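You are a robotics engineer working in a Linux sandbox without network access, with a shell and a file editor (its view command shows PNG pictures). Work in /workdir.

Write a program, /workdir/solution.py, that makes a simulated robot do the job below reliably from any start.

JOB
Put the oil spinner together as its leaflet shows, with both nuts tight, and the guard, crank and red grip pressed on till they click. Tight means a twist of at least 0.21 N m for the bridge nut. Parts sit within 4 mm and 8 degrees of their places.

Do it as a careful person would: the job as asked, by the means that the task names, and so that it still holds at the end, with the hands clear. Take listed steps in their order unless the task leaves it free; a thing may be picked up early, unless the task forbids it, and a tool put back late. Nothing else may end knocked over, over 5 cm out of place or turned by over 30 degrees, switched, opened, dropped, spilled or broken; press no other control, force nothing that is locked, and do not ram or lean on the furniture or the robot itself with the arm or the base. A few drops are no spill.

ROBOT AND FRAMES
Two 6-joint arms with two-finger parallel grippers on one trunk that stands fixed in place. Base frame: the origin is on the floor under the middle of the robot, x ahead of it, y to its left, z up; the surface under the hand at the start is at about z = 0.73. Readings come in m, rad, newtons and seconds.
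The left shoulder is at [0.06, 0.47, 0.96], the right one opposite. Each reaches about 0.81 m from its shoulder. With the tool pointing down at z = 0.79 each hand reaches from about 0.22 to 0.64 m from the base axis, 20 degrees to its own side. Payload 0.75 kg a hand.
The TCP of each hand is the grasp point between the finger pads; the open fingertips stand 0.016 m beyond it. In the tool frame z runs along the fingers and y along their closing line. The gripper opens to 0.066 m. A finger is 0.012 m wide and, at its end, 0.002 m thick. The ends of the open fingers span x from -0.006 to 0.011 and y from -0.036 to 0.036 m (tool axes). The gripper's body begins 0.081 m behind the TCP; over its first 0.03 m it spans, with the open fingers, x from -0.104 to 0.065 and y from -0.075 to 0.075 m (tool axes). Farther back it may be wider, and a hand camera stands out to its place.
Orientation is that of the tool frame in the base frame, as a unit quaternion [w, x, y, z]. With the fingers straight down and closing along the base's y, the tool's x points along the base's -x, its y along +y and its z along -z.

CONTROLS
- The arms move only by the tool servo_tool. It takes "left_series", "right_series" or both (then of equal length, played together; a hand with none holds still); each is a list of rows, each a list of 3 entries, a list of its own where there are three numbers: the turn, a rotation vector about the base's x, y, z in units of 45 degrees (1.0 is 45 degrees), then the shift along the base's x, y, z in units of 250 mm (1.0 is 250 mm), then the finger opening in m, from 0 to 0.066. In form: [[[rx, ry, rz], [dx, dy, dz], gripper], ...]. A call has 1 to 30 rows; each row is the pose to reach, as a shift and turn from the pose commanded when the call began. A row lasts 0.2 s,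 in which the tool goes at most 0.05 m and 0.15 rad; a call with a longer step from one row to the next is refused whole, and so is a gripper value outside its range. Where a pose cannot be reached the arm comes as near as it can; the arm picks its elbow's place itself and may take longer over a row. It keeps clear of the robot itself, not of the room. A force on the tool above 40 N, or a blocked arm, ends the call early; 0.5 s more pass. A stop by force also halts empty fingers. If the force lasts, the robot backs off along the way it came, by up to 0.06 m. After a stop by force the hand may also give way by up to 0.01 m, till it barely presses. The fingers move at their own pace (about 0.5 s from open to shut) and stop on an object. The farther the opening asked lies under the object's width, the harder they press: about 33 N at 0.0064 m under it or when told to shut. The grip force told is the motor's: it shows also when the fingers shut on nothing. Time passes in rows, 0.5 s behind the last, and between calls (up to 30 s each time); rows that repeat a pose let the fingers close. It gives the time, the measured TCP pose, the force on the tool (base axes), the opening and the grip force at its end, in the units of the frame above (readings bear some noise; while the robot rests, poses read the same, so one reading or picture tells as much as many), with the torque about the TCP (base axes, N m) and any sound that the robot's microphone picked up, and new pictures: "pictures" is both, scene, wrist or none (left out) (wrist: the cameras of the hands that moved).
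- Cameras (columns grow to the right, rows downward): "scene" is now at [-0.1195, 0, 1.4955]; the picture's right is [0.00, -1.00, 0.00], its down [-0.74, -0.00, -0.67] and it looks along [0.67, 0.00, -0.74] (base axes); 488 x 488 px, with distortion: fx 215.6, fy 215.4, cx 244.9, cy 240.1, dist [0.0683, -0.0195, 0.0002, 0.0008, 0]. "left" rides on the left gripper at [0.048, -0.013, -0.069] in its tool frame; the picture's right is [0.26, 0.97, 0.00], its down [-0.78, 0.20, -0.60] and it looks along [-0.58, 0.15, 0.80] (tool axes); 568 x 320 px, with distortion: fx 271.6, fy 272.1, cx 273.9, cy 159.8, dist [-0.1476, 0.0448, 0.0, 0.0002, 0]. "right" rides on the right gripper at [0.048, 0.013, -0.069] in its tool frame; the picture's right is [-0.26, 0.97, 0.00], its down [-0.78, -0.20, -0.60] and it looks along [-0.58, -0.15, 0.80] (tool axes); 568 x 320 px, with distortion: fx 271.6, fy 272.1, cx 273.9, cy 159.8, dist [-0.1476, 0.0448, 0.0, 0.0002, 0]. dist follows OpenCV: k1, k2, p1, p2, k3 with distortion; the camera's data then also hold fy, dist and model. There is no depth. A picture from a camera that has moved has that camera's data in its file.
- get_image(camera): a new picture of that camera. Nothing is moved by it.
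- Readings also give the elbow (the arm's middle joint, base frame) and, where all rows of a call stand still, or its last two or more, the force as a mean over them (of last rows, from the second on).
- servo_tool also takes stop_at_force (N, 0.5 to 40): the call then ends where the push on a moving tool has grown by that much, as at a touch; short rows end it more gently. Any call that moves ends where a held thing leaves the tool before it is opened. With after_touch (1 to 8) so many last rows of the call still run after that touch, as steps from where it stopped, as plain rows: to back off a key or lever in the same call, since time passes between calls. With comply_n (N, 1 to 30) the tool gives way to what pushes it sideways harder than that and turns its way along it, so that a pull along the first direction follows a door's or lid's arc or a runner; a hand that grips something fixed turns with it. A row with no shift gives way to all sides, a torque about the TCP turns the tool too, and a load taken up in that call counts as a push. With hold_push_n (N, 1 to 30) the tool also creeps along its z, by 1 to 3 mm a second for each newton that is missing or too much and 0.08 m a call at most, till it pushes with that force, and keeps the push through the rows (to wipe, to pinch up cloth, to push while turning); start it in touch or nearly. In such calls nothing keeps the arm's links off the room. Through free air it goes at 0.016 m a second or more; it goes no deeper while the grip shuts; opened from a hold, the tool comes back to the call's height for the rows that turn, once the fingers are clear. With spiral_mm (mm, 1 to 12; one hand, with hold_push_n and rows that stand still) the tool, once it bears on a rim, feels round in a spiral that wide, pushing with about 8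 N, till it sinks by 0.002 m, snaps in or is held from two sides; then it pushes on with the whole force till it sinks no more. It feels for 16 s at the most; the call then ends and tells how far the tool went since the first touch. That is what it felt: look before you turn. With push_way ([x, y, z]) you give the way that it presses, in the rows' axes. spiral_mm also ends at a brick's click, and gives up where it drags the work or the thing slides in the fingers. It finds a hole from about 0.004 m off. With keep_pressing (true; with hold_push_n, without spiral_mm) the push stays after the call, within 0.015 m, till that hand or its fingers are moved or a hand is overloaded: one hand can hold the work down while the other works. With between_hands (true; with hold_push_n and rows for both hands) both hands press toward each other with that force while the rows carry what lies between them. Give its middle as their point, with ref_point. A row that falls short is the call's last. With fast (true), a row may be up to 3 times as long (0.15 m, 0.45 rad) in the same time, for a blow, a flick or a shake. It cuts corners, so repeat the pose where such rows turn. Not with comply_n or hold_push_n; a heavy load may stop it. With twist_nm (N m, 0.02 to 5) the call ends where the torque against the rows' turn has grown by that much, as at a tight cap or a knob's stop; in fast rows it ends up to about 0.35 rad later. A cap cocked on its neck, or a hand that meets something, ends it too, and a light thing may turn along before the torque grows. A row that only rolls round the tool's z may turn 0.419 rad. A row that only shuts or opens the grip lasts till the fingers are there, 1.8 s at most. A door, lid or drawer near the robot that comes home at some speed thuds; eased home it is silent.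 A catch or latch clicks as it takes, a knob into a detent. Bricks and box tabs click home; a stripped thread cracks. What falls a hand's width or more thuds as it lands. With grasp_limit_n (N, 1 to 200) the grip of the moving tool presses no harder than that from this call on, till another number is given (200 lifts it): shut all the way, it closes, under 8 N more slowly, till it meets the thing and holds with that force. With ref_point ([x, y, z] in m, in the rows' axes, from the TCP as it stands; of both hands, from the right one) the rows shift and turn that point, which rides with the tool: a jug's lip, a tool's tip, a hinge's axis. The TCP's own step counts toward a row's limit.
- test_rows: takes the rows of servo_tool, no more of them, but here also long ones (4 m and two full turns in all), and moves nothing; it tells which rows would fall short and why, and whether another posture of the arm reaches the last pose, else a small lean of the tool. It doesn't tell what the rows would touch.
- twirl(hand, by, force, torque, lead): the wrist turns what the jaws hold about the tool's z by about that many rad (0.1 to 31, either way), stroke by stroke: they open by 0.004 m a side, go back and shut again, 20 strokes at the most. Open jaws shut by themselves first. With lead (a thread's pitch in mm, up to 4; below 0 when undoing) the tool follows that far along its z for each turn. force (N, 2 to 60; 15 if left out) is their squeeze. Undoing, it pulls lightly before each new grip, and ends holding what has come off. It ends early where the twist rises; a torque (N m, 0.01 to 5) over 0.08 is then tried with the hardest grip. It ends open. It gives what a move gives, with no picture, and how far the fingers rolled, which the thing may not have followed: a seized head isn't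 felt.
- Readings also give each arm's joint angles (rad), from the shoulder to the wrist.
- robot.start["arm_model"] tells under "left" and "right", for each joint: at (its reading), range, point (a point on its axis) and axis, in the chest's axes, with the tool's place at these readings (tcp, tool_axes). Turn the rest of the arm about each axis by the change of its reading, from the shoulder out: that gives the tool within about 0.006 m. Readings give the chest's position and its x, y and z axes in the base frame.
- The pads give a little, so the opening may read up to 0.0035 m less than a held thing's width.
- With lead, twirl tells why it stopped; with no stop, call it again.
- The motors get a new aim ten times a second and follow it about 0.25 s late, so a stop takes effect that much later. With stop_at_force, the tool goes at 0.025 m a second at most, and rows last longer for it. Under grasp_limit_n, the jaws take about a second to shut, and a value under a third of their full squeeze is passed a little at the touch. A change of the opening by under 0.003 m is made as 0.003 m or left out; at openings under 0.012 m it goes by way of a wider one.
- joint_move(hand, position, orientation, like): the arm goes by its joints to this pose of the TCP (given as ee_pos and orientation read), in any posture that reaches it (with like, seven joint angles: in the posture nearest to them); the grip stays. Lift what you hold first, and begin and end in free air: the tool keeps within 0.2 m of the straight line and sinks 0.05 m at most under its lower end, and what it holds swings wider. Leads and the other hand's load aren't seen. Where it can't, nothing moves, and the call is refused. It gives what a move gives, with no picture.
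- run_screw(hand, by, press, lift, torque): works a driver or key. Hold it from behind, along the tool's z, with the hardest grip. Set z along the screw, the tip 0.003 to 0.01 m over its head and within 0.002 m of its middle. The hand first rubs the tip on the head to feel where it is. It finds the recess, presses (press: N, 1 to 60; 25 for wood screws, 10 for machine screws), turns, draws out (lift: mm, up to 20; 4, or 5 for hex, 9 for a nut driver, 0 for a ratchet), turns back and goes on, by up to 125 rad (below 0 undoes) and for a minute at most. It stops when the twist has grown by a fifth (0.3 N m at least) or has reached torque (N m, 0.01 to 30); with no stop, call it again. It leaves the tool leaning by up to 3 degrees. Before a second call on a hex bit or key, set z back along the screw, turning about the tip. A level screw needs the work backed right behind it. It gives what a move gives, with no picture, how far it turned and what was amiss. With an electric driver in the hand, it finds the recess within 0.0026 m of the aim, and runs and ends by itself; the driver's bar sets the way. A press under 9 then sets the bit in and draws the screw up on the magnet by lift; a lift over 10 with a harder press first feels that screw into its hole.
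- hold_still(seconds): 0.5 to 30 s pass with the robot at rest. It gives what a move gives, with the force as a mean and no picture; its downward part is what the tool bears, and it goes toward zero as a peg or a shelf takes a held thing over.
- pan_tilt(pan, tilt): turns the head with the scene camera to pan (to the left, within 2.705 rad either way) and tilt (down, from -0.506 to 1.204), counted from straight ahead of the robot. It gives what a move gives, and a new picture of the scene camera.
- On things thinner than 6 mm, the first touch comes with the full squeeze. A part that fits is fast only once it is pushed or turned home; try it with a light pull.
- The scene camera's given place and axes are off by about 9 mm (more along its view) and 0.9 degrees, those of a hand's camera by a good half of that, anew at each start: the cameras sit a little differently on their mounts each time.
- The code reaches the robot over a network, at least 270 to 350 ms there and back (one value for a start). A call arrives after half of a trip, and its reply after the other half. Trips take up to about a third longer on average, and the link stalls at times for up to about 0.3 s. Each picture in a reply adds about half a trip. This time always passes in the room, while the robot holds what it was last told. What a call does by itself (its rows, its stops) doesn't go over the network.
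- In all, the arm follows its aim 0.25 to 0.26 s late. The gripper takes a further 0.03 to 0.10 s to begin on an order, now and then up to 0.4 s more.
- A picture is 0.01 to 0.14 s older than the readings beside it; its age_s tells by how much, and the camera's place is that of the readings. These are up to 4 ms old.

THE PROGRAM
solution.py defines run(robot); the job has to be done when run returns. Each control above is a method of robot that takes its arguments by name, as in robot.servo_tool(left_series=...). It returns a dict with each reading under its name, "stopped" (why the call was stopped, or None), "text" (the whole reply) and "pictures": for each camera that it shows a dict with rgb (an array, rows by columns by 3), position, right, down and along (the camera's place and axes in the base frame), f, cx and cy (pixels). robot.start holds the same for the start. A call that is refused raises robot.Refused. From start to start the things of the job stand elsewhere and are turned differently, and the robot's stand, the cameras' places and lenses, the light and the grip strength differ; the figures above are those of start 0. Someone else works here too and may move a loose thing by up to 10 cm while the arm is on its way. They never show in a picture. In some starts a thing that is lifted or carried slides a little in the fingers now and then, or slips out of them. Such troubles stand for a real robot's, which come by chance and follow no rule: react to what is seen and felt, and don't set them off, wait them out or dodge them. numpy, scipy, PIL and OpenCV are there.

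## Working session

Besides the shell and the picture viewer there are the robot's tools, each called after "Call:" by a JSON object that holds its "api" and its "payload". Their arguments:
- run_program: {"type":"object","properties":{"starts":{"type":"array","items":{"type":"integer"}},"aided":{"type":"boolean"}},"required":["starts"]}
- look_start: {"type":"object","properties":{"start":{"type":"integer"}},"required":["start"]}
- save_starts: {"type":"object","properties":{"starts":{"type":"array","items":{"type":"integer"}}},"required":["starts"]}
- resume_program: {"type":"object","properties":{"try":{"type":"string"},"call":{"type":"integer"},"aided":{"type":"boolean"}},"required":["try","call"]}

Start 0 reads:
t: 0.0
left_ee_pos: [0.3495, 0.2287, 1.0736]
left_orientation: [-0.005, 0.001, 1.0, 0.004]
left_ft_force: [-1.1, 0.5, 0.2]
left_wrist_torque: [0.0, 0.0, -0.01]
left_opening: 0.066
left_finger_force: 0.1
left_joint angles: [0.695, 0.07, 0.0, 1.442, 0.002, 1.644, 0.691]
left_elbow: [0.122, 0.4191, 1.2551]
right_ee_pos: [0.3388, -0.098, 1.0397]
right_orientation: [-0.005, -0.001, 1.0, -0.008]
right_ft_force: [0.9, 0.6, -0.1]
right_wrist_torque: [-0.01, -0.02, -0.03]
right_opening: 0.066
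right_finger_force: 0.0
right_joint angles: [0.929, 0.393, 0.0, 1.096, 0.0, 1.674, 0.925]
right_elbow: [0.162, -0.3341, 1.214]
chest position: [0.0, -0.0001, 0.9601]
chest axes: [[1.0, 0.0, 0.0], [0.0, 1.0, 0.0], [0.0, 0.0, 1.0]]
head pan, tilt: [0.0, 0.836]
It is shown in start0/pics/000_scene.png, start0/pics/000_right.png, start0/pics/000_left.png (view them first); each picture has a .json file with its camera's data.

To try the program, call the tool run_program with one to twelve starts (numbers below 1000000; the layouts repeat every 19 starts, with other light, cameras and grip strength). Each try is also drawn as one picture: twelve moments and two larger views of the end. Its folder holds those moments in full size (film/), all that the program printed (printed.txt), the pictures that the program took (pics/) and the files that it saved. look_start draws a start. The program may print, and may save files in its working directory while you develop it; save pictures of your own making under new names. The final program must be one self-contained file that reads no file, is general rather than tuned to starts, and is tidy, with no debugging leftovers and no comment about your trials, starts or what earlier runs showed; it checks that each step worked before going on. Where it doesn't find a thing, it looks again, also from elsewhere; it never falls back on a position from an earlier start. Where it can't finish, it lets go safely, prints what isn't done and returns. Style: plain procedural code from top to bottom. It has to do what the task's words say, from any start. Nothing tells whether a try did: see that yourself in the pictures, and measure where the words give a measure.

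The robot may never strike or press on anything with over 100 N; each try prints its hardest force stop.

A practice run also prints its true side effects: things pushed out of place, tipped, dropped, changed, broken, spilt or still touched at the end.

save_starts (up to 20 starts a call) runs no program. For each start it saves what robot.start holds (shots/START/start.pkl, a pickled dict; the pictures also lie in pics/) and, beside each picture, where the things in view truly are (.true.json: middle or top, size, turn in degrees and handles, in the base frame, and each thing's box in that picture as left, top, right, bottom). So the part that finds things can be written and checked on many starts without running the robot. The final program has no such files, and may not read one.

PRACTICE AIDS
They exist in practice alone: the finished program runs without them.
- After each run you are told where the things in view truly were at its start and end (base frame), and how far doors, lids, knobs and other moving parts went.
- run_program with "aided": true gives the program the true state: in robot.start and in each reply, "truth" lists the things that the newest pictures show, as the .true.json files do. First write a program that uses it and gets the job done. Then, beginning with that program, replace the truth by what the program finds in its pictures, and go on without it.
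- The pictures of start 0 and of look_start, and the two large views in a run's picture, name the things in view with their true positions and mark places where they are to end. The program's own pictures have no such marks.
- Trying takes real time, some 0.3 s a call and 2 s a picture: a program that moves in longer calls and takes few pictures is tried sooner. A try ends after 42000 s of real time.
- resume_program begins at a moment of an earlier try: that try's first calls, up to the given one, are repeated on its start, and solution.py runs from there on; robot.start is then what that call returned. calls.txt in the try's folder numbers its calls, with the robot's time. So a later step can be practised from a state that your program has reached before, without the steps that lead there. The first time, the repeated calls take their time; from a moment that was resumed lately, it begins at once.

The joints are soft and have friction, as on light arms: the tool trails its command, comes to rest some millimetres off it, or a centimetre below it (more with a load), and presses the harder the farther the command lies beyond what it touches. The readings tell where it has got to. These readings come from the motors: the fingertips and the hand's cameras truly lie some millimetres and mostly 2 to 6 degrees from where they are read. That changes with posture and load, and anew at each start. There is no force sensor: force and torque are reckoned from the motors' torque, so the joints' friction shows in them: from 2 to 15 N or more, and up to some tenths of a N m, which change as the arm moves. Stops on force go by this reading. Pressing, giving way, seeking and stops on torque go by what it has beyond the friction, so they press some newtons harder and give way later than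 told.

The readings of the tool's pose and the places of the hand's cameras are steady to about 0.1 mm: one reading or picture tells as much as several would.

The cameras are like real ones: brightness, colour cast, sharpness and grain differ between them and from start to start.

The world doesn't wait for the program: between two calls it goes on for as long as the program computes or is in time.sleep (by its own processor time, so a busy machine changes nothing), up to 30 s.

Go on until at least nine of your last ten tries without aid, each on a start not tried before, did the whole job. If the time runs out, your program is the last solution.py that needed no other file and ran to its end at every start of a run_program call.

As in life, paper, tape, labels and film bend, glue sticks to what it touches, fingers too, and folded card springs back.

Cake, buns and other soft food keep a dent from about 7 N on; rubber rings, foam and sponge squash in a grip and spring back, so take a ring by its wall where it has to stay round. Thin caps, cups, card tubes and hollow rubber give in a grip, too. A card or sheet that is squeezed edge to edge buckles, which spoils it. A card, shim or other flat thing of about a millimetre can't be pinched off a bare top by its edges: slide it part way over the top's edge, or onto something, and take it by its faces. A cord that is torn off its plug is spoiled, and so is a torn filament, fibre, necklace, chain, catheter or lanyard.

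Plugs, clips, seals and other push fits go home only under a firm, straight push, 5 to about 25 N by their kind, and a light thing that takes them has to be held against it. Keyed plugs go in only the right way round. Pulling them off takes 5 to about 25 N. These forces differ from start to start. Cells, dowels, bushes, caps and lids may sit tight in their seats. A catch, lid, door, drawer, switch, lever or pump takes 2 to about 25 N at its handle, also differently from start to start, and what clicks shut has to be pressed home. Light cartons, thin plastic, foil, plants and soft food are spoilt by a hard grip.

```bash
cd /workdir; ls -laR . | head -50; for f in start0/pics/*.json; do echo $f; cat $f; echo; done; nproc; free -g; python3 -c "import cv2, numpy, scipy; print(cv2.__version__, numpy.__version__, scipy.__version__)"; pip list 2>/dev/null
```

```text
.:
total 16
drwxr-xr-x  4 agent agent 4096 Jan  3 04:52 .
drwxr-xr-x 22 root  root  4096 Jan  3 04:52 ..
drwxr-xr-x  2 agent agent 4096 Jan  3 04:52 pics
drwxr-xr-x  3 agent agent 4096 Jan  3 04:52 start0

./pics:
total 8
drwxr-xr-x 2 agent agent 4096 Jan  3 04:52 .
drwxr-xr-x 4 agent agent 4096 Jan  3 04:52 ..

./start0:
total 12
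drwxr-xr-x 3 agent agent 4096 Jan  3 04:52 .
drwxr-xr-x 4 agent agent 4096 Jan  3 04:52 ..
drwxr-xr-x 2 agent agent 4096 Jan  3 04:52 pics

./start0/pics:
total 908
drwxr-xr-x 2 agent agent   4096 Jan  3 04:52 .
drwxr-xr-x 3 agent agent   4096 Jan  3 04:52 ..
-rw-r--r-- 1 agent agent    272 Jan  1  1970 000_left.json
-rw-r--r-- 1 agent agent 254132 Jan  1  1970 000_left.png
-rw-r--r-- 1 agent agent    274 Jan  1  1970 000_right.json
-rw-r--r-- 1 agent agent 268307 Jan  1  1970 000_right.png
-rw-r--r-- 1 agent agent    271 Jan  1  1970 000_scene.json
-rw-r--r-- 1 agent agent 378095 Jan  1  1970 000_scene.png
start0/pics/000_left.json
{"position": [0.3029, 0.2155, 1.1441], "right": [-0.2531, 0.9674, 0.0092], "down": [0.7818, 0.1989, 0.591], "along": [0.5698, 0.1568, -0.8066], "f": 271.6, "cx": 273.9, "cy": 159.8, "fy": 272.1, "dist": [-0.1476, 0.0448, 0.0, 0.0002, 0], "model": "radial", "age_s": 0.044}
start0/pics/000_right.json
{"position": [0.291, -0.0845, 1.1097], "right": [0.2542, 0.967, -0.0184], "down": [0.7816, -0.1942, 0.5927], "along": [0.5696, -0.1651, -0.8052], "f": 271.6, "cx": 273.9, "cy": 159.8, "fy": 272.1, "dist": [-0.1476, 0.0448, 0.0, 0.0002, 0], "model": "radial", "age_s": 0.029}
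start0/pics/000_scene.json
{"position": [-0.1195, 0.0, 1.4955], "right": [0.0003, -1.0, 0.0], "down": [-0.7419, -0.0002, -0.6705], "along": [0.6705, 0.0002, -0.7419], "f": 215.6, "cx": 244.9, "cy": 240.1, "fy": 215.4, "dist": [0.0683, -0.0195, 0.0002, 0.0008, 0], "model": "radial", "age_s": 0.014}
2
               total        used        free      shared  buff/cache   available
Mem:               3           0           3           0           0           3
Swap:              0           0           0
4.12.0 2.3.5 1.16.1
```

View /workdir/start0/pics/000_scene.png

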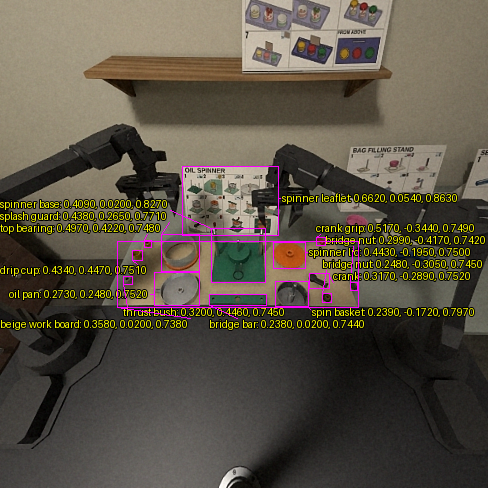

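View /workdir/start0/pics/000_right.png

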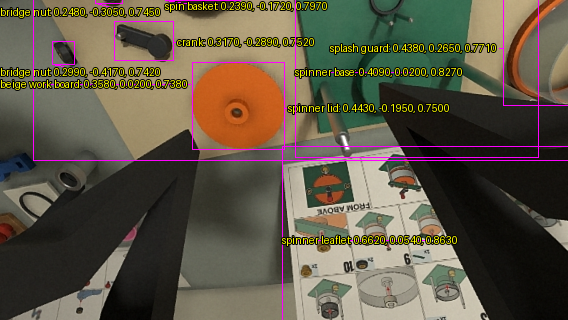

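View /workdir/start0/pics/000_left.png

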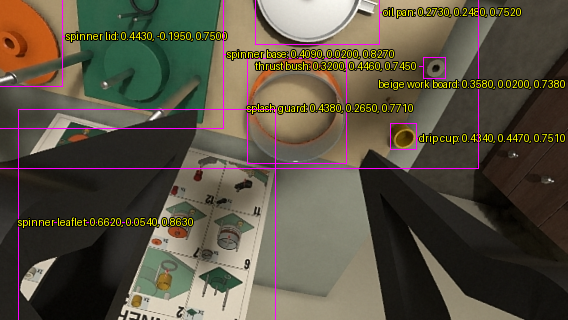

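Call:
{"api": "save_starts", "payload": {"starts": [0,1,2,3,4,5,6,7,8,9,10,11,12,13,14,15,16,17,18]}}

```text
shots/0: start.pkl, pics/000_scene.true.json, pics/000_right.true.json, pics/000_left.true.json
shots/1: start.pkl, pics/000_scene.true.json, pics/000_right.true.json, pics/000_left.true.json
shots/2: start.pkl, pics/000_scene.true.json, pics/000_right.true.json, pics/000_left.true.json
shots/3: start.pkl, pics/000_scene.true.json, pics/000_right.true.json, pics/000_left.true.json
shots/4: start.pkl, pics/000_scene.true.json, pics/000_right.true.json, pics/000_left.true.json
shots/5: start.pkl, pics/000_scene.true.json, pics/000_right.true.json, pics/000_left.true.json
shots/6: start.pkl, pics/000_scene.true.json, pics/000_right.true.json, pics/000_left.true.json
shots/7: start.pkl, pics/000_scene.true.json, pics/000_right.true.json, pics/000_left.true.json
shots/8: start.pkl, pics/000_scene.true.json, pics/000_right.true.json, pics/000_left.true.json
shots/9: start.pkl, pics/000_scene.true.json, pics/000_right.true.json, pics/000_left.true.json
shots/10: start.pkl, pics/000_scene.true.json, pics/000_right.true.json, pics/000_left.true.json
shots/11: start.pkl, pics/000_scene.true.json, pics/000_right.true.json, pics/000_left.true.json
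shots/12: start.pkl, pics/000_scene.true.json, pics/000_right.true.json, pics/000_left.true.json
shots/13: start.pkl, pics/000_scene.true.json, pics/000_right.true.json, pics/000_left.true.json
shots/14: start.pkl, pics/000_scene.true.json, pics/000_right.true.json, pics/000_left.true.json
shots/15: start.pkl, pics/000_scene.true.json, pics/000_right.true.json, pics/000_left.true.json
shots/16: start.pkl, pics/000_scene.true.json, pics/000_right.true.json, pics/000_left.true.json
shots/17: start.pkl, pics/000_scene.true.json, pics/000_right.true.json, pics/000_left.true.json
shots/18: start.pkl, pics/000_scene.true.json, pics/000_right.true.json, pics/000_left.true.json
```

Call:
{"api": "look_start", "payload": {"start": 1}}

```text
t: 0.0
left_ee_pos: [0.4375, 0.3873, 0.9954]
left_orientation: [-0.006, 0.001, 1.0, 0.003]
left_ft_force: [0.3, -0.8, -1.0]
left_wrist_torque: [-0.05, 0.03, 0.03]
left_opening: 0.066
left_finger_force: 0.1
left_joint angles: [0.216, 0.117, 0.0, 1.641, -0.002, 1.396, 0.215]
left_elbow: [0.152, 0.4501, 1.251]
right_ee_pos: [0.2827, -0.054, 1.0515]
right_orientation: [-0.004, -0.004, 1.0, -0.007]
right_ft_force: [-0.5, 0.3, -0.1]
right_wrist_torque: [0.02, 0.0, 0.02]
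right_opening: 0.066
right_finger_force: 0.1
right_joint angles: [1.079, 0.428, 0.0, 1.0, 0.0, 1.731, 1.072]
right_elbow: [0.144, -0.3131, 1.208]
chest position: [-0.0001, 0.0002, 0.9598]
chest axes: [[1.0, 0.0, 0.0], [0.0, 1.0, 0.0], [0.0, 0.0, 1.0]]
head pan, tilt: [0.051, 0.993]
pictures: runs/002_start1/pics/000_scene.png, runs/002_start1/pics/000_right.png, runs/002_start1/pics/000_left.png
```

```bash
cd /workdir; ls -R shots/0; cat shots/0/pics/000_scene.true.json; python3 -c "
import pickle
d=pickle.load(open('shots/0/start.pkl','rb'))
for k,v in d.items():
    if k=='pictures':
        for c,p in v.items():
            print(c,{a:(b if a!='rgb' else b.shape) for a,b in p.items()})
    else: print(k,repr(v))
"
```

```text
shots/0:
pics
start.pkl

shots/0/pics:
000_left.json
000_left.png
000_left.true.json
000_right.json
000_right.png
000_right.true.json
000_scene.json
000_scene.png
000_scene.true.json
{"time_s": 0.0, "things": [{"name": "drip cup", "centre": [0.434, 0.447, 0.751], "size": [0.035, 0.035, 0.027], "yaw": 114.0, "tilt": 0, "foot_top_z": [0.738, 0.765], "box": [132, 250, 142, 260]}, {"name": "oil pan", "centre": [0.273, 0.248, 0.752], "size": [0.136, 0.162, 0.028], "yaw": -180.0, "tilt": 0, "foot_top_z": [0.738, 0.766], "box": [154, 272, 199, 305]}, {"name": "thrust bush", "centre": [0.32, 0.446, 0.745], "size": [0.026, 0.026, 0.014], "yaw": 177.0, "tilt": 0, "foot_top_z": [0.738, 0.752], "box": [123, 276, 132, 284]}, {"name": "spin basket", "centre": [0.239, -0.172, 0.797], "size": [0.108, 0.108, 0.118], "yaw": -167.0, "tilt": 0, "foot_top_z": [0.738, 0.856], "box": [275, 281, 308, 306]}, {"name": "spinner lid", "centre": [0.443, -0.195, 0.75], "size": [0.136, 0.136, 0.024], "yaw": -90.0, "tilt": 0, "foot_top_z": [0.738, 0.762], "box": [273, 242, 305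, 268]}, {"name": "bridge bar", "centre": [0.238, 0.02, 0.744], "size": [0.208, 0.034, 0.012], "yaw": -90.0, "tilt": 0, "foot_top_z": [0.738, 0.75], "box": [209, 294, 266, 305]}, {"name": "top bearing", "centre": [0.497, 0.422, 0.748], "size": [0.03, 0.03, 0.021], "yaw": -14.0, "tilt": 0, "foot_top_z": [0.738, 0.759], "box": [144, 240, 151, 247]}, {"name": "splash guard", "centre": [0.438, 0.265, 0.771], "size": [0.146, 0.146, 0.066], "yaw": 81.0, "tilt": 0, "foot_top_z": [0.738, 0.804], "box": [161, 234, 199, 271]}, {"name": "bridge nut", "centre": [0.248, -0.305, 0.745], "size": [0.03, 0.029, 0.015], "yaw": -90.0, "tilt": 0, "foot_top_z": [0.738, 0.753], "box": [322, 293, 331, 302]}, {"name": "bridge nut", "centre": [0.299, -0.417, 0.742], "size": [0.03, 0.029, 0.015], "yaw": -20.0, "tilt": 40, "foot_top_z": [0.724, 0.76], "box": [350, 282, 357, 290]}, {"name": "crank", "centre": [0.317, -0.289, 0.752], "size": [0.028, 0.074, 0.028], "yaw": 147.0, "tilt": 0, "foot_top_z": [0.738, 0.766], "box": [309, 273, 329, 288]}, {"name": "crank grip", "centre": [0.517, -0.344, 0.749], "size": [0.024, 0.024, 0.033], "yaw": 26.0, "tilt": 83, "foot_top_z": [0.735, 0.763], "box": [316, 237, 325, 245]}, {"name": "spinner base", "centre": [0.409, 0.02, 0.827], "size": [0.21, 0.199, 0.178], "yaw": -90.0, "tilt": 0, "foot_top_z": [0.738, 0.916], "box": [211, 228, 265, 282]}, {"name": "beige work board", "centre": [0.358, 0.02, 0.738], "size": [0.86, 0.33, 0.016], "yaw": -90.0, "tilt": 0, "foot_top_z": [0.73, 0.746], "box": [117, 241, 358, 307]}, {"name": "spinner leaflet", "centre": [0.662, 0.054, 0.863], "size": [0.42, 0.193, 0.265], "yaw": -91.0, "tilt": 0, "foot_top_z": [0.73, 0.995], "box": [182, 166, 278, 235]}]}stopped None
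text 't: 0.0\nleft_ee_pos: [0.3495, 0.2287, 1.0736]\nleft_orientation: [-0.005, 0.001, 1.0, 0.004]\nleft_ft_force: [-1.1, 0.5, 0.2]\nleft_wrist_torque: [0.0, 0.0, -0.01]\nleft_opening: 0.066\nleft_finger_force: 0.1\nleft_joint angles: [0.695, 0.07, 0.0, 1.442, 0.002, 1.644, 0.691]\nleft_elbow: [0.122, 0.4191, 1.2551]\nright_ee_pos: [0.3388, -0.098, 1.0397]\nright_orientation: [-0.005, -0.001, 1.0, -0.008]\nright_ft_force: [0.9, 0.6, -0.1]\nright_wrist_torque: [-0.01, -0.02, -0.03]\nright_opening: 0.066\nright_finger_force: 0.0\nright_joint angles: [0.929, 0.393, 0.0, 1.096, 0.0, 1.674, 0.925]\nright_elbow: [0.162, -0.3341, 1.214]\nchest position: [0.0, -0.0001, 0.9601]\nchest axes: [[1.0, 0.0, 0.0], [0.0, 1.0, 0.0], [0.0, 0.0, 1.0]]\nhead pan, tilt: [0.0, 0.836]'
t 0.0
left_ee_pos [0.3495, 0.2287, 1.0736]
left_orientation [-0.005, 0.001, 1.0, 0.004]
left_ft_force [-1.1, 0.5, 0.2]
left_wrist_torque [0.0, 0.0, -0.01]
left_opening 0.066
left_finger_force 0.1
left_joint angles [0.695, 0.07, 0.0, 1.442, 0.002, 1.644, 0.691]
left_elbow [0.122, 0.4191, 1.2551]
right_ee_pos [0.3388, -0.098, 1.0397]
right_orientation [-0.005, -0.001, 1.0, -0.008]
right_ft_force [0.9, 0.6, -0.1]
right_wrist_torque [-0.01, -0.02, -0.03]
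right_opening 0.066
right_finger_force 0.0
right_joint angles [0.929, 0.393, 0.0, 1.096, 0.0, 1.674, 0.925]
right_elbow [0.162, -0.3341, 1.214]
chest position [0.0, -0.0001, 0.9601]
chest axes [[1.0, 0.0, 0.0], [0.0, 1.0, 0.0], [0.0, 0.0, 1.0]]
head pan, tilt [0.0, 0.836]
scene {'position': array([-0.1195,  0.    ,  1.4955]), 'right': array([ 3.e-04, -1.e+00,  0.e+00]), 'down': array([-7.419e-01, -2.000e-04, -6.705e-01]), 'along': array([ 6.705e-01,  2.000e-04, -7.419e-01]), 'f': 215.6, 'cx': 244.9, 'cy': 240.1, 'fy': 215.4, 'dist': array([ 0.0683, -0.0195,  0.0002,  0.0008,  0.    ]), 'model': 'radial', 'age_s': 0.014, 'rgb': (488, 488, 3)}
right {'position': array([ 0.291 , -0.0845,  1.1097]), 'right': array([ 0.2542,  0.967 , -0.0184]), 'down': array([ 0.7816, -0.1942,  0.5927]), 'along': array([ 0.5696, -0.1651, -0.8052]), 'f': 271.6, 'cx': 273.9, 'cy': 159.8, 'fy': 272.1, 'dist': array([-0.1476,  0.0448,  0.    ,  0.0002,  0.    ]), 'model': 'radial', 'age_s': 0.029, 'rgb': (320, 568, 3)}
left {'position': array([0.3029, 0.2155, 1.1441]), 'right': array([-0.2531,  0.9674,  0.0092]), 'down': array([0.7818, 0.1989, 0.591 ]), 'along': array([ 0.5698,  0.1568, -0.8066]), 'f': 271.6, 'cx': 273.9, 'cy': 159.8, 'fy': 272.1, 'dist': array([-0.1476,  0.0448,  0.    ,  0.0002,  0.    ]), 'model': 'radial', 'age_s': 0.044, 'rgb': (320, 568, 3)}
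arm_model {'left': {'at': [0.69429, 0.06929, 0.0, 1.44129, 0.00105, 1.64445, 0.69115], 'range': [[-3.05433, 3.05433], [-1.81514, 1.22173], [0.0, 0.0], [0.03491, 3.10669], [-3.05433, 3.05433], [-1.8326, 2.19911], [-3.05433, 3.05433]], 'point': [[0.06, 0.47, -0.048], [0.06, 0.47, 0.0], [0.06, 0.47, 0.0], [0.1216, 0.4187, 0.2952], [0.2751, 0.291, 0.3072], [0.3518, 0.2271, 0.3132], [0.3506, 0.2279, 0.2085]], 'axis': [[0.0, 0.0, -1.0], [0.6398, 0.7685, 0.0], [0.0, 0.0, 0.0], [0.6398, 0.7685, 0.0], [-0.7671, 0.6386, -0.0602], [0.6399, 0.7685, -0.001], [0.011, -0.0078, 0.9999]], 'slides': [False, False, False, False, False, False, False], 'tcp': [0.3496, 0.2287, 0.1135], 'tool_axes': [[-0.9999, 0.0024, 0.0103], [0.0025, 1.0, 0.0078], [-0.0102, 0.0078, -0.9999]]}, 'right': {'at': [0.92834, 0.39218, 0.0, 1.09519, -0.00052, 1.67325, 0.92485], 'range': [[-3.05433, 3.05433], [-1.81514, 1.22173], [0.0, 0.0], [0.03491, 3.10669], [-3.05433, 3.05433], [-1.8326, 2.19911], [-3.05433, 3.05433]], 'point': [[0.06, -0.47, -0.0481], [0.06, -0.47, 0.0], [0.06, -0.47, 0.0], [0.1617, -0.3341, 0.2545], [0.2811, -0.1746, 0.2711], [0.3408, -0.0948, 0.2794], [0.3397, -0.0964, 0.1747]], 'axis': [[0.0, 0.0, 1.0], [-0.8006, 0.5992, 0.0], [0.0, 0.0, 0.0], [-0.8006, 0.5992, 0.0], [0.5971, 0.7978, 0.0832], [-0.8006, 0.5993, -0.0005], [-0.011, -0.0156, -0.9998]], 'slides': [False, False, False, False, False, False, False], 'tcp': [0.3387, -0.0979, 0.0797], 'tool_axes': [[-0.9999, -0.0024, 0.0103], [-0.0026, 0.9999, -0.0156], [-0.0102, -0.0156, -0.9998]]}}
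```

View /workdir/runs/002_start1/pics/000_scene.png

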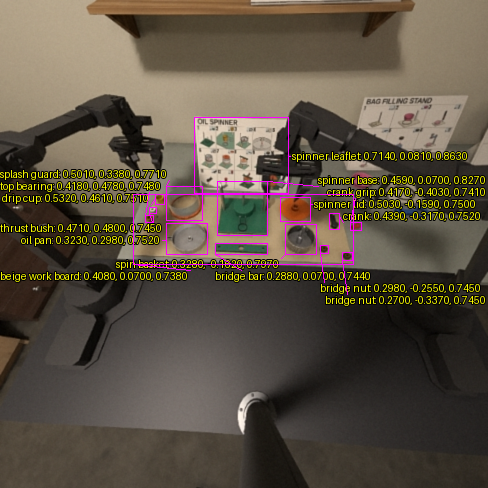

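```bash
cd /workdir; python3 -c "
import json,collections,pickle
D=collections.defaultdict(list)
for s in range(19):
    t=json.load(open(f'shots/{s}/pics/000_scene.true.json'))
    for th in t['things']:
        D[th['name']].append((s,th))
for n,l in D.items():
    print(n, l[0][1]['size'])
    for s,th in l:
        print('  ',s,th['centre'],th['yaw'],th['tilt'], th['size'] if th['size']!=l[0][1]['size'] else '', {k:v for k,v in th.items() if k not in ('name','centre','size','yaw','tilt','foot_top_z','box')} or '')
"
```

```text
drip cup [0.035, 0.035, 0.027]
   0 [0.434, 0.447, 0.751] 114.0 0  
   1 [0.532, 0.461, 0.751] 121.0 0  
   2 [0.587, 0.353, 0.751] -96.0 0  
   3 [0.35, 0.468, 0.751] 87.0 0  
   4 [0.566, 0.304, 0.751] 61.0 0  
   5 [0.53, 0.394, 0.75] 54.0 29  
   6 [0.44, 0.507, 0.749] 175.0 28  
   7 [0.57, 0.49, 0.751] 97.0 0  
   8 [0.367, 0.411, 0.751] -46.0 0  
   9 [0.309, 0.427, 0.751] 173.0 0  
   10 [0.459, 0.447, 0.751] 85.0 0  
   11 [0.516, 0.512, 0.748] 78.0 20  
   12 [0.614, 0.414, 0.751] 95.0 0  
   13 [0.517, 0.367, 0.751] 151.0 0  
   14 [0.559, 0.511, 0.748] -23.0 20  
   15 [0.31, 0.331, 0.751] -70.0 0  
   16 [0.321, 0.424, 0.751] 26.0 0  
   17 [0.314, 0.457, 0.751] -80.0 0  
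   18 [0.459, 0.407, 0.749] -13.0 28  
oil pan [0.136, 0.162, 0.028]
   0 [0.273, 0.248, 0.752] -180.0 0  
   1 [0.323, 0.298, 0.752] 180.0 0  
   2 [0.423, 0.248, 0.752] 180.0 0  
   3 [0.273, 0.348, 0.752] 180.0 0  
   4 [0.323, 0.198, 0.752] 180.0 0  
   5 [0.273, 0.198, 0.752] 180.0 0  
   6 [0.373, 0.298, 0.752] -180.0 0  
   7 [0.423, 0.348, 0.752] 180.0 0  
   8 [0.423, 0.248, 0.752] 180.0 0  
   9 [0.373, 0.298, 0.752] -180.0 0  
   10 [0.423, 0.248, 0.752] 180.0 0  
   11 [0.323, 0.298, 0.752] 180.0 0  
   12 [0.423, 0.248, 0.752] -180.0 0  
   13 [0.423, 0.248, 0.752] 180.0 0  
   14 [0.323, 0.298, 0.752] 180.0 0  
   15 [0.373, 0.198, 0.752] -180.0 0  
   16 [0.317, 0.282, 0.752] 91.0 0  
   17 [0.373, 0.298, 0.752] 180.0 0  
   18 [0.423, 0.198, 0.752] 180.0 0  
thrust bush [0.026, 0.026, 0.014]
   0 [0.32, 0.446, 0.745] 177.0 0  
   1 [0.471, 0.48, 0.745] 25.0 0  
   2 [0.646, 0.369, 0.745] -15.0 0  
   3 [0.282, 0.556, 0.742] -14.0 31  
   4 [0.286, 0.362, 0.745] 84.0 0  
   5 [0.296, 0.407, 0.742] -139.0 28  
   6 [0.566, 0.414, 0.745] -86.0 0  
   7 [0.519, 0.504, 0.745] -142.0 0  
   8 [0.656, 0.448, 0.745] 140.0 0  
   9 [0.61, 0.437, 0.745] -173.0 0  
   10 [0.659, 0.355, 0.745] 136.0 0  
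   11 [0.348, 0.463, 0.745] 51.0 0  
   12 [0.614, 0.36, 0.745] 167.0 0  
   13 [0.583, 0.412, 0.745] -110.0 0  
   14 [0.509, 0.398, 0.745] 106.0 0  
   15 [0.436, 0.31, 0.745] -134.0 0  
   16 [0.389, 0.428, 0.745] -93.0 0  
   17 [0.415, 0.494, 0.745] -28.0 0  
   18 [0.574, 0.3, 0.745] -33.0 0  
spin basket [0.108, 0.108, 0.118]
   0 [0.239, -0.172, 0.797] -167.0 0  
   1 [0.328, -0.162, 0.797] 83.0 0  
   2 [0.418, -0.185, 0.797] -90.0 0  
   3 [0.276, -0.104, 0.797] -100.0 0  
   4 [0.318, -0.235, 0.797] -90.0 0  
   5 [0.268, -0.235, 0.797] -90.0 0  
   6 [0.355, -0.131, 0.797] -123.0 0  
   7 [0.418, -0.085, 0.797] -90.0 0  
   8 [0.418, -0.185, 0.797] -90.0 0  
   9 [0.347, -0.128, 0.797] 100.0 0  
   10 [0.42, -0.212, 0.797] 10.0 0  
   11 [0.318, -0.135, 0.797] -90.0 0  
   12 [0.418, -0.185, 0.797] -90.0 0  
   13 [0.44, -0.172, 0.797] 21.0 0  
   14 [0.318, -0.135, 0.797] -90.0 0  
   15 [0.368, -0.235, 0.797] -90.0 0  
   16 [0.318, -0.185, 0.797] -90.0 0  
   17 [0.349, -0.141, 0.797] -98.0 0  
   18 [0.418, -0.235, 0.797] -90.0 0  
spinner lid [0.136, 0.136, 0.024]
   0 [0.443, -0.195, 0.75] -90.0 0  
   1 [0.503, -0.159, 0.75] 31.0 0  
   2 [0.568, -0.188, 0.75] 12.0 0  
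   3 [0.443, -0.095, 0.75] -90.0 0  
   4 [0.479, -0.276, 0.75] 178.0 0  
   5 [0.443, -0.245, 0.75] -90.0 0  
   6 [0.543, -0.145, 0.75] -90.0 0  
   7 [0.603, -0.082, 0.75] 87.0 0  
   8 [0.597, -0.231, 0.75] -2.0 0  
   9 [0.527, -0.12, 0.75] 2.0 0  
   10 [0.594, -0.222, 0.75] -67.0 0  
   11 [0.505, -0.165, 0.75] 3.0 0  
   12 [0.593, -0.195, 0.75] -90.0 0  
   13 [0.593, -0.195, 0.75] -90.0 0  
   14 [0.493, -0.145, 0.75] -90.0 0  
   15 [0.549, -0.264, 0.75] -171.0 0  
   16 [0.493, -0.195, 0.75] -90.0 0  
   17 [0.536, -0.164, 0.75] 5.0 0  
   18 [0.576, -0.267, 0.75] 166.0 0  
bridge bar [0.208, 0.034, 0.012]
   0 [0.238, 0.02, 0.744] -90.0 0  
   1 [0.288, 0.07, 0.744] -90.0 0  
   2 [0.388, 0.02, 0.744] -90.0 0  
   3 [0.238, 0.12, 0.744] -90.0 0  
   4 [0.288, -0.03, 0.744] -90.0 0  
   5 [0.238, -0.03, 0.744] -90.0 0  
   6 [0.316, 0.072, 0.744] -98.0 0  
   7 [0.378, 0.091, 0.744] -91.0 0  
   8 [0.388, 0.02, 0.744] -90.0 0  
   9 [0.338, 0.07, 0.744] -90.0 0  
   10 [0.404, 0.027, 0.744] -91.0 0  
   11 [0.288, 0.07, 0.744] -90.0 0  
   12 [0.358, 0.01, 0.744] -94.0 0  
   13 [0.388, 0.02, 0.744] -90.0 0  
   14 [0.288, 0.07, 0.744] -90.0 0  
   15 [0.338, -0.03, 0.744] -90.0 0  
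   16 [0.254, 0.079, 0.744] -92.0 0  
   17 [0.338, 0.07, 0.744] -90.0 0  
   18 [0.388, -0.03, 0.744] -90.0 0  
top bearing [0.03, 0.03, 0.021]
   0 [0.497, 0.422, 0.748] -14.0 0  
   1 [0.418, 0.478, 0.748] 96.0 0  
   2 [0.517, 0.384, 0.748] 73.0 0  
   3 [0.508, 0.523, 0.748] -69.0 0  
   4 [0.385, 0.316, 0.748] 63.0 0  
   5 [0.297, 0.322, 0.748] 39.0 0  
   6 [0.611, 0.445, 0.748] -83.0 0  
   7 [0.37, 0.492, 0.748] 110.0 0  
   8 [0.549, 0.371, 0.748] -54.0 0  
   9 [0.499, 0.48, 0.748] 26.0 0  
   10 [0.373, 0.373, 0.748] 47.0 0  
   11 [0.398, 0.415, 0.748] 92.0 0  
   12 [0.426, 0.462, 0.743] -10.0 63  
   13 [0.44, 0.499, 0.74] 119.0 180  
   14 [0.555, 0.447, 0.748] 112.0 0  
   15 [0.444, 0.443, 0.74] -171.0 180  
   16 [0.419, 0.381, 0.748] 83.0 0  
   17 [0.438, 0.442, 0.748] 129.0 0  
   18 [0.599, 0.445, 0.74] 26.0 180  
splash guard [0.146, 0.146, 0.066]
   0 [0.438, 0.265, 0.771] 81.0 0  
   1 [0.501, 0.338, 0.771] 2.0 0  
   2 [0.596, 0.226, 0.771] -81.0 0  
   3 [0.451, 0.336, 0.771] -90.0 0  
   4 [0.493, 0.195, 0.771] -90.0 0  
   5 [0.443, 0.195, 0.771] -90.0 0  
   6 [0.543, 0.295, 0.771] -90.0 0  
   7 [0.593, 0.345, 0.771] -90.0 0  
   8 [0.593, 0.245, 0.771] -90.0 0  
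   9 [0.543, 0.295, 0.771] -90.0 0  
   10 [0.593, 0.245, 0.771] -90.0 0  
   11 [0.493, 0.295, 0.771] -90.0 0  
   12 [0.593, 0.245, 0.771] -90.0 0  
   13 [0.593, 0.245, 0.771] -90.0 0  
   14 [0.493, 0.295, 0.771] -90.0 0  
   15 [0.543, 0.195, 0.771] -90.0 0  
   16 [0.493, 0.245, 0.771] -90.0 0  
   17 [0.543, 0.295, 0.771] -90.0 0  
   18 [0.593, 0.195, 0.771] -90.0 0  
bridge nut [0.03, 0.029, 0.015]
   0 [0.248, -0.305, 0.745] -90.0 0  
   0 [0.299, -0.417, 0.742] -20.0 40  
   1 [0.298, -0.255, 0.745] -90.0 0  
   1 [0.27, -0.337, 0.745] -70.0 0  
   2 [0.448, -0.277, 0.745] 41.0 0  
   2 [0.374, -0.367, 0.745] -90.0 0  
   3 [0.275, -0.227, 0.745] 2.0 0  
   3 [0.277, -0.316, 0.743] -5.0 43  
   4 [0.314, -0.326, 0.745] 39.0 0  
   4 [0.285, -0.467, 0.742] 42.0 38  
   5 [0.28, -0.412, 0.745] 2.0 0  
   5 [0.288, -0.467, 0.742] -29.0 41  
   6 [0.378, -0.253, 0.745] 17.0 0  
   6 [0.391, -0.335, 0.745] 83.0 0  
   7 [0.423, -0.202, 0.745] 93.0 0  
   7 [0.411, -0.318, 0.742] 74.0 37  
   8 [0.51, -0.34, 0.745] -48.0 0  
   8 [0.574, -0.383, 0.745] -129.0 0  
   9 [0.416, -0.229, 0.745] -47.0 0  
   9 [0.584, -0.318, 0.745] -180.0 0  
   10 [0.398, -0.305, 0.745] -90.0 0  
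   10 [0.408, -0.389, 0.745] 76.0 0  
   11 [0.298, -0.272, 0.745] 176.0 0  
   11 [0.381, -0.367, 0.742] -147.0 40  
   12 [0.473, -0.287, 0.745] 100.0 0  
   12 [0.478, -0.404, 0.745] 6.0 0  
   13 [0.406, -0.35, 0.745] -177.0 0  
   13 [0.575, -0.4, 0.745] 101.0 0  
   14 [0.39, -0.224, 0.745] -14.0 0  
   14 [0.259, -0.336, 0.745] 98.0 0  
   15 [0.373, -0.335, 0.745] 23.0 0  
   15 [0.391, -0.444, 0.745] 36.0 0  
   16 [0.302, -0.341, 0.745] 132.0 0  
   16 [0.399, -0.386, 0.745] -20.0 0  
   17 [0.483, -0.289, 0.745] 1.0 0  
   17 [0.301, -0.353, 0.745] -145.0 0  
   18 [0.428, -0.327, 0.745] 158.0 0  
   18 [0.512, -0.466, 0.743] 65.0 46  
crank [0.028, 0.074, 0.028]
   0 [0.317, -0.289, 0.752] 147.0 0  
   1 [0.439, -0.317, 0.752] -89.0 0  
   2 [0.513, -0.367, 0.752] 71.0 0  
   3 [0.385, -0.259, 0.752] 142.0 0  
   4 [0.411, -0.404, 0.752] 26.0 0  
   5 [0.364, -0.384, 0.752] -123.0 0  
   6 [0.451, -0.317, 0.752] -177.0 0  
   7 [0.502, -0.263, 0.752] 140.0 0  
   8 [0.44, -0.327, 0.752] 179.0 0  
   9 [0.451, -0.29, 0.752] -90.0 0  
   10 [0.517, -0.355, 0.752] -59.0 0  
   11 [0.38, -0.288, 0.752] 12.0 0  
   12 [0.501, -0.34, 0.752] -90.0 0  
   13 [0.505, -0.345, 0.752] -46.0 0  
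   14 [0.401, -0.29, 0.752] -90.0 0  
   15 [0.485, -0.388, 0.752] 92.0 0  
   16 [0.404, -0.315, 0.752] -103.0 0  
   17 [0.398, -0.296, 0.752] -172.0 0  
   18 [0.54, -0.385, 0.752] -95.0 0  
crank grip [0.024, 0.024, 0.033]
   0 [0.517, -0.344, 0.749] 26.0 83  
   1 [0.417, -0.403, 0.741] -169.0 85  
   2 [0.586, -0.299, 0.749] 144.0 85  
   3 [0.497, -0.293, 0.749] -139.0 85  
   4 [0.528, -0.52, 0.741] 57.0 85  
   5 [0.349, -0.453, 0.749] -114.0 85  
   6 [0.645, -0.258, 0.741] -15.0 85  
   7 [0.634, -0.274, 0.749] -90.0 85  
   8 [0.751, -0.392, 0.741] -10.0 85  
   9 [0.538, -0.231, 0.749] -104.0 85  
   10 [0.623, -0.408, 0.748] 93.0 90  
   11 [0.566, -0.295, 0.749] 176.0 86  
   12 [0.639, -0.403, 0.749] -72.0 83  
   13 [0.636, -0.338, 0.749] 131.0 85  
   14 [0.474, -0.311, 0.749] -22.0 85  
   15 [0.485, -0.554, 0.741] -89.0 85  
   16 [0.521, -0.388, 0.749] -113.0 85  
   17 [0.508, -0.337, 0.749] 162.0 85  
   18 [0.656, -0.411, 0.749] 142.0 85  
spinner base [0.21, 0.199, 0.178]
   0 [0.409, 0.02, 0.827] -90.0 0  
   1 [0.459, 0.07, 0.827] -90.0 0  
   2 [0.559, 0.02, 0.827] -90.0 0  
   3 [0.409, 0.12, 0.827] -90.0 0  
   4 [0.458, -0.03, 0.827] -90.0 0  
   5 [0.409, -0.03, 0.827] -90.0 0  
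   6 [0.509, 0.07, 0.827] -90.0 0  
   7 [0.559, 0.12, 0.827] -90.0 0  
   8 [0.559, 0.02, 0.827] -90.0 0  
   9 [0.509, 0.07, 0.827] -90.0 0  
   10 [0.559, 0.02, 0.827] -90.0 0  
   11 [0.459, 0.07, 0.827] -90.0 0  
   12 [0.559, 0.02, 0.827] -90.0 0  
   13 [0.559, 0.02, 0.827] -90.0 0  
   14 [0.459, 0.07, 0.827] -90.0 0  
   15 [0.509, -0.03, 0.827] -90.0 0  
   16 [0.459, 0.02, 0.827] -90.0 0  
   17 [0.509, 0.07, 0.827] -90.0 0  
   18 [0.558, -0.03, 0.827] -90.0 0  
beige work board [0.86, 0.33, 0.016]
   0 [0.358, 0.02, 0.738] -90.0 0  
   1 [0.408, 0.07, 0.738] -90.0 0  
   2 [0.508, 0.02, 0.738] -90.0 0  
   3 [0.358, 0.12, 0.738] -90.0 0  
   4 [0.408, -0.03, 0.738] -90.0 0  
   5 [0.358, -0.03, 0.738] -90.0 0  
   6 [0.458, 0.07, 0.738] -90.0 0  
   7 [0.508, 0.12, 0.738] -90.0 0  
   8 [0.508, 0.02, 0.738] -90.0 0  
   9 [0.458, 0.07, 0.738] -90.0 0  
   10 [0.508, 0.02, 0.738] -90.0 0  
   11 [0.408, 0.07, 0.738] -90.0 0  
   12 [0.508, 0.02, 0.738] -90.0 0  
   13 [0.508, 0.02, 0.738] -90.0 0  
   14 [0.408, 0.07, 0.738] -90.0 0  
   15 [0.458, -0.03, 0.738] -90.0 0  
   16 [0.408, 0.02, 0.738] -90.0 0  
   17 [0.458, 0.07, 0.738] -90.0 0  
   18 [0.508, -0.03, 0.738] -90.0 0  
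spinner leaflet [0.42, 0.193, 0.265]
   0 [0.662, 0.054, 0.863] -91.0 0  
   1 [0.714, 0.081, 0.863] -92.0 0  
   3 [0.65, 0.132, 0.863] -90.0 0  
   5 [0.658, -0.076, 0.863] -85.0 0  
   9 [0.756, 0.046, 0.863] -88.0 0  
   11 [0.699, 0.017, 0.863] -93.0 0  
   14 [0.698, 0.2, 0.863] -88.0 0  
   16 [0.69, -0.071, 0.863] -91.0 0  
```

```bash
cd /workdir; mkdir -p dev tmp; cat > dev/up.py <<'E'
import sys,cv2
f=sys.argv[1]; s=float(sys.argv[2]); 
im=cv2.imread(f)
if len(sys.argv)>6:
    x0,y0,x1,y1=map(int,sys.argv[3:7]); im=im[y0:y1,x0:x1]
im=cv2.resize(im,None,fx=s,fy=s,interpolation=cv2.INTER_CUBIC)
if 'r' in sys.argv[3:]: im=im[::-1,::-1]
cv2.imwrite('/workdir/tmp/v.png',im)
E
python3 dev/up.py shots/0/pics/000_scene.png 5 100 150 380 320
```

```text
(no output)
```

View /workdir/tmp/v.png

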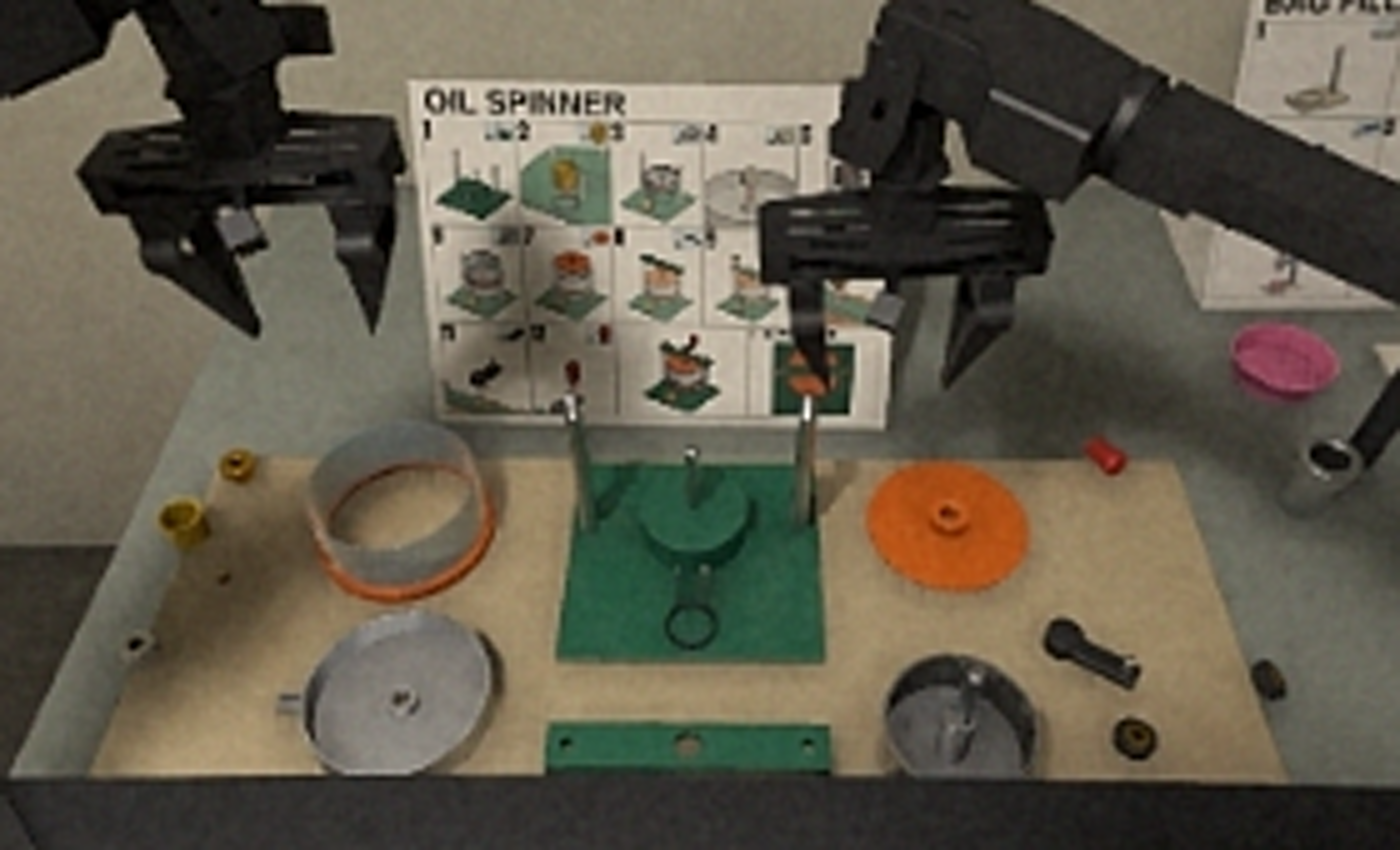

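```bash
cd /workdir; cat > dev/lib0.py <<'E'
import numpy as np, cv2, pickle, time
from scipy.spatial.transform import Rotation as Rot

S = {}
DOWN = np.diag([-1.0, 1.0, -1.0])
LOG = []

def rv(v): return Rot.from_rotvec(v).as_matrix()
def vr(m): return Rot.from_matrix(m).as_rotvec()
def rz(a): return rv([0, 0, a])
def ry(a): return rv([0, a, 0])
def rx(a): return rv([a, 0, 0])
def quat_m(q): return Rot.from_quat([q[1], q[2], q[3], q[0]]).as_matrix()
def pose(h):
    r = S['r']
    return np.array(r[h + '_ee_pos']), quat_m(r[h + '_orientation'])

def take(r, tag=''):
    S['r'] = {**S.get('r', {}), **r}
    LOG.append(dict(tag=tag, r=r, cmd={h: (S['cmd'][h][0].copy(), S['cmd'][h][1].copy()) for h in S['cmd']} if 'cmd' in S else None))
    return r

def init(robot):
    S['robot'] = robot
    take(robot.start)
    S['cmd'] = {h: pose(h) for h in ('left', 'right')}
    S['grip'] = {h: robot.start[h + '_opening'] for h in ('left', 'right')}

def rows_to(h, p, R, g, v=0.04, w=0.13):
    p0, R0 = S['cmd'][h]
    d = np.array(p) - p0
    a = vr(R @ R0.T)
    n = int(max(1, np.ceil(np.linalg.norm(d) / v), np.ceil(np.linalg.norm(a) / w)))
    return [[list(a * (i / n) / (np.pi / 4)), list(d * (i / n) / 0.25), g] for i in range(1, n + 1)]

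def move(h, p=None, R=None, g=None, v=0.04, w=0.13, hold=0, tag='', **kw):
    p0, R0 = S['cmd'][h]
    p = p0 if p is None else np.array(p, float)
    R = R0 if R is None else R
    g = S['grip'][h] if g is None else g
    rows = rows_to(h, p, R, g, v, w)
    rows += [rows[-1]] * hold
    r = S['robot'].servo_tool(**{h + '_series': rows}, **kw)
    S['cmd'][h] = (p, R); S['grip'][h] = g
    take(r, tag)
    if r['stopped']: print('STOPPED', r['stopped'])
    return r

def dump(name='log.pkl'):
    pickle.dump(LOG, open(name, 'wb'))

CAM_T = {'left': np.array([0.048, -0.013, -0.069]), 'right': np.array([0.048, 0.013, -0.069])}
CAM_R = {'left': np.array([[0.26, 0.97, 0], [-0.78, 0.2, -0.6], [-0.58, 0.15, 0.8]]).T,
         'right': np.array([[-0.26, 0.97, 0], [-0.78, -0.2, -0.6], [-0.58, -0.15, 0.8]]).T}
E
cat > dev/exp1.py <<'E'
def run(robot):
    init(robot)
    r = move('right', [0.34, -0.35, 1.04], DOWN)
    print(r['text']); print({k: v for k, v in r.items() if k not in ('text', 'pictures')})
    h = 'left'
    R = ry(-np.radians(50)) @ rz(np.radians(-15)) @ DOWN
    n = np.array([-np.cos(0.35), 0, np.sin(0.35)])
    for z in (0.93, 0.85):
        for y in (0.21, 0.13, 0.05, -0.03, -0.11)[::1 if z > 0.9 else -1]:
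            x = 0.566 + (z - 0.73) * 0.365
            c = np.array([x, y, z]) + n * (0.14 if z > 0.9 else 0.14) + [0, 0, 0.0 if z > 0.9 else 0.065]
            RR = R if z > 0.9 else ry(-np.radians(30)) @ rz(np.radians(-15)) @ DOWN
            p = c - RR @ CAM_T[h]
            r = move(h, p, RR, pictures='wrist', hold=2)
            print(p, pose(h)[0] - p, np.degrees(vr(pose(h)[1] @ RR.T)))
    print(r['text']); print({k: v for k, v in r.items() if k not in ('text', 'pictures')})
    dump()
E
cat dev/lib0.py dev/exp1.py > solution.py
```

```text
(no output)
```

Call:
{"api": "run_program", "payload": {"starts": [0], "aided": true}}

```text
start 0: the program ran to its end; ended at 20 s after 11 calls; force stops 0; side effects: none; picture: runs/003_start0/film.png
truly, at the start (base frame, m): drip cup middle [0.434, 0.447, 0.751], turned 114.0 degrees; oil pan middle [0.273, 0.248, 0.752], turned -180.0 degrees; thrust bush middle [0.32, 0.446, 0.745], turned 177.0 degrees; spin basket middle [0.239, -0.172, 0.797], turned -167.0 degrees; spinner lid middle [0.443, -0.195, 0.75], turned -90.0 degrees; bridge bar middle [0.238, 0.02, 0.744], turned -90.0 degrees; top bearing middle [0.497, 0.422, 0.748], turned -14.0 degrees; splash guard middle [0.438, 0.265, 0.771], turned 81.0 degrees; bridge nut middle [0.248, -0.305, 0.745], turned -90.0 degrees; bridge nut middle [0.299, -0.417, 0.742], turned -20.0 degrees; crank middle [0.317, -0.289, 0.752], turned 147.0 degrees; crank grip middle [0.517, -0.344, 0.749], turned 26.0 degrees; spinner base middle [0.409, 0.02, 0.827], turned -90.0 degrees; beige work board middle [0.358, 0.02, 0.738], turned -90.0 degrees; spinner leaflet middle [0.662, 0.054, 0.863], turned -91.0 degrees
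truly, at the end (base frame, m): drip cup middle [0.434, 0.447, 0.751], turned 114.0 degrees; oil pan middle [0.273, 0.248, 0.752], turned -180.0 degrees; thrust bush middle [0.32, 0.446, 0.745], turned 177.0 degrees; spin basket middle [0.239, -0.172, 0.797], turned -167.0 degrees; spinner lid middle [0.443, -0.195, 0.75], turned -90.0 degrees; bridge bar middle [0.238, 0.02, 0.744], turned -90.0 degrees; top bearing middle [0.497, 0.422, 0.748], turned -14.0 degrees; splash guard middle [0.438, 0.265, 0.771], turned 81.0 degrees; bridge nut middle [0.248, -0.305, 0.745], turned -90.0 degrees; bridge nut middle [0.299, -0.417, 0.742], turned -20.0 degrees; crank middle [0.317, -0.289, 0.752], turned 147.0 degrees; crank grip middle [0.517, -0.344, 0.749], turned 26.0 degrees; spinner leaflet middle [0.662, 0.054, 0.863], turned -91.0 degrees; bag spout middle [0.478, -0.505, 0.763], turned -90.0 degrees; spacer sleeve middle [0.533, -0.575, 0.797], turned -90.0 degrees; spinner base middle [0.409, 0.02, 0.827], turned -90.0 degrees
oints allow a turn about the tool's z of": [3.665, -2.443], 'chest position': [0.0, -0.0001, 0.9601], 'chest axes': [[1.0, 0.0, 0.0], [0.0, 1.0, 0.0], [0.0, 0.0, 1.0]], 'head pan, tilt': [0.0, 0.836], 'truth': [{'name': 'drip cup', 'centre': [0.434, 0.447, 0.751], 'size': [0.035, 0.035, 0.027], 'yaw': 114.0, 'tilt': 0, 'foot_top_z': [0.738, 0.765]}, {'name': 'oil pan', 'centre': [0.273, 0.248, 0.752], 'size': [0.136, 0.162, 0.028], 'yaw': -180.0, 'tilt': 0, 'foot_top_z': [0.738, 0.766]}, {'name': 'thrust bush', 'centre': [0.32, 0.446, 0.745], 'size': [0.026, 0.026, 0.014], 'yaw': 177.0, 'tilt': 0, 'foot_top_z': [0.738, 0.752]}, {'name': 'spin basket', 'centre': [0.239, -0.172, 0.797], 'size': [0.108, 0.108, 0.118], 'yaw': -167.0, 'tilt': 0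, 'foot_top_z': [0.738, 0.856]}, {'name': 'spinner lid', 'centre': [0.443, -0.195, 0.75], 'size': [0.136, 0.136, 0.024], 'yaw': -90.0, 'tilt': 0, 'foot_top_z': [0.738, 0.762]}, {'name': 'bridge bar', 'centre': [0.238, 0.02, 0.744], 'size': [0.208, 0.034, 0.012], 'yaw': -90.0, 'tilt': 0, 'foot_top_z': [0.738, 0.75]}, {'name': 'top bearing', 'centre': [0.497, 0.422, 0.748], 'size': [0.03, 0.03, 0.021], 'yaw': -14.0, 'tilt': 0, 'foot_top_z': [0.738, 0.759]}, {'name': 'splash guard', 'centre': [0.438, 0.265, 0.771], 'size': [0.146, 0.146, 0.066], 'yaw': 81.0, 'tilt': 0, 'foot_top_z': [0.738, 0.804]}, {'name': 'bridge nut', 'centre': [0.248, -0.305, 0.745], 'size': [0.03, 0.029, 0.015], 'yaw': -90.0, 'tilt': 0, 'foot_top_z': [0.738, 0.753]}, {'name': 'bridge nut', 'centre': [0.299, -0.417, 0.742], 'size': [0.03, 0.029, 0.015], 'yaw': -20.0, 'tilt': 40, 'foot_top_z': [0.724, 0.76]}, {'name': 'crank', 'centre': [0.317, -0.289, 0.752], 'size': [0.028, 0.074, 0.028], 'yaw': 147.0, 'tilt': 0, 'foot_top_z': [0.738, 0.766]}, {'name': 'crank grip', 'centre': [0.517, -0.344, 0.749], 'size': [0.024, 0.024, 0.033], 'yaw': 26.0, 'tilt': 83, 'foot_top_z': [0.735, 0.763]}, {'name': 'spinner leaflet', 'centre': [0.662, 0.054, 0.863], 'size': [0.42, 0.193, 0.265], 'yaw': -91.0, 'tilt': 0, 'foot_top_z': [0.73, 0.995]}, {'name': 'bag spout', 'centre': [0.478, -0.505, 0.763], 'size': [0.048, 0.048, 0.066], 'yaw': -90.0, 'tilt': 0, 'foot_top_z': [0.73, 0.796]}, {'name': 'spacer sleeve', 'centre': [0.533, -0.575, 0.797], 'size': [0.027, 0.027, 0.135], 'yaw': -90.0, 'tilt': 0, 'foot_top_z': [0.73, 0.865]}, {'name': 'spinner base', 'centre': [0.409, 0.02, 0.827], 'size': [0.21, 0.199, 0.178], 'yaw': -90.0, 'tilt': 0, 'foot_top_z': [0.738, 0.916]}]}
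```

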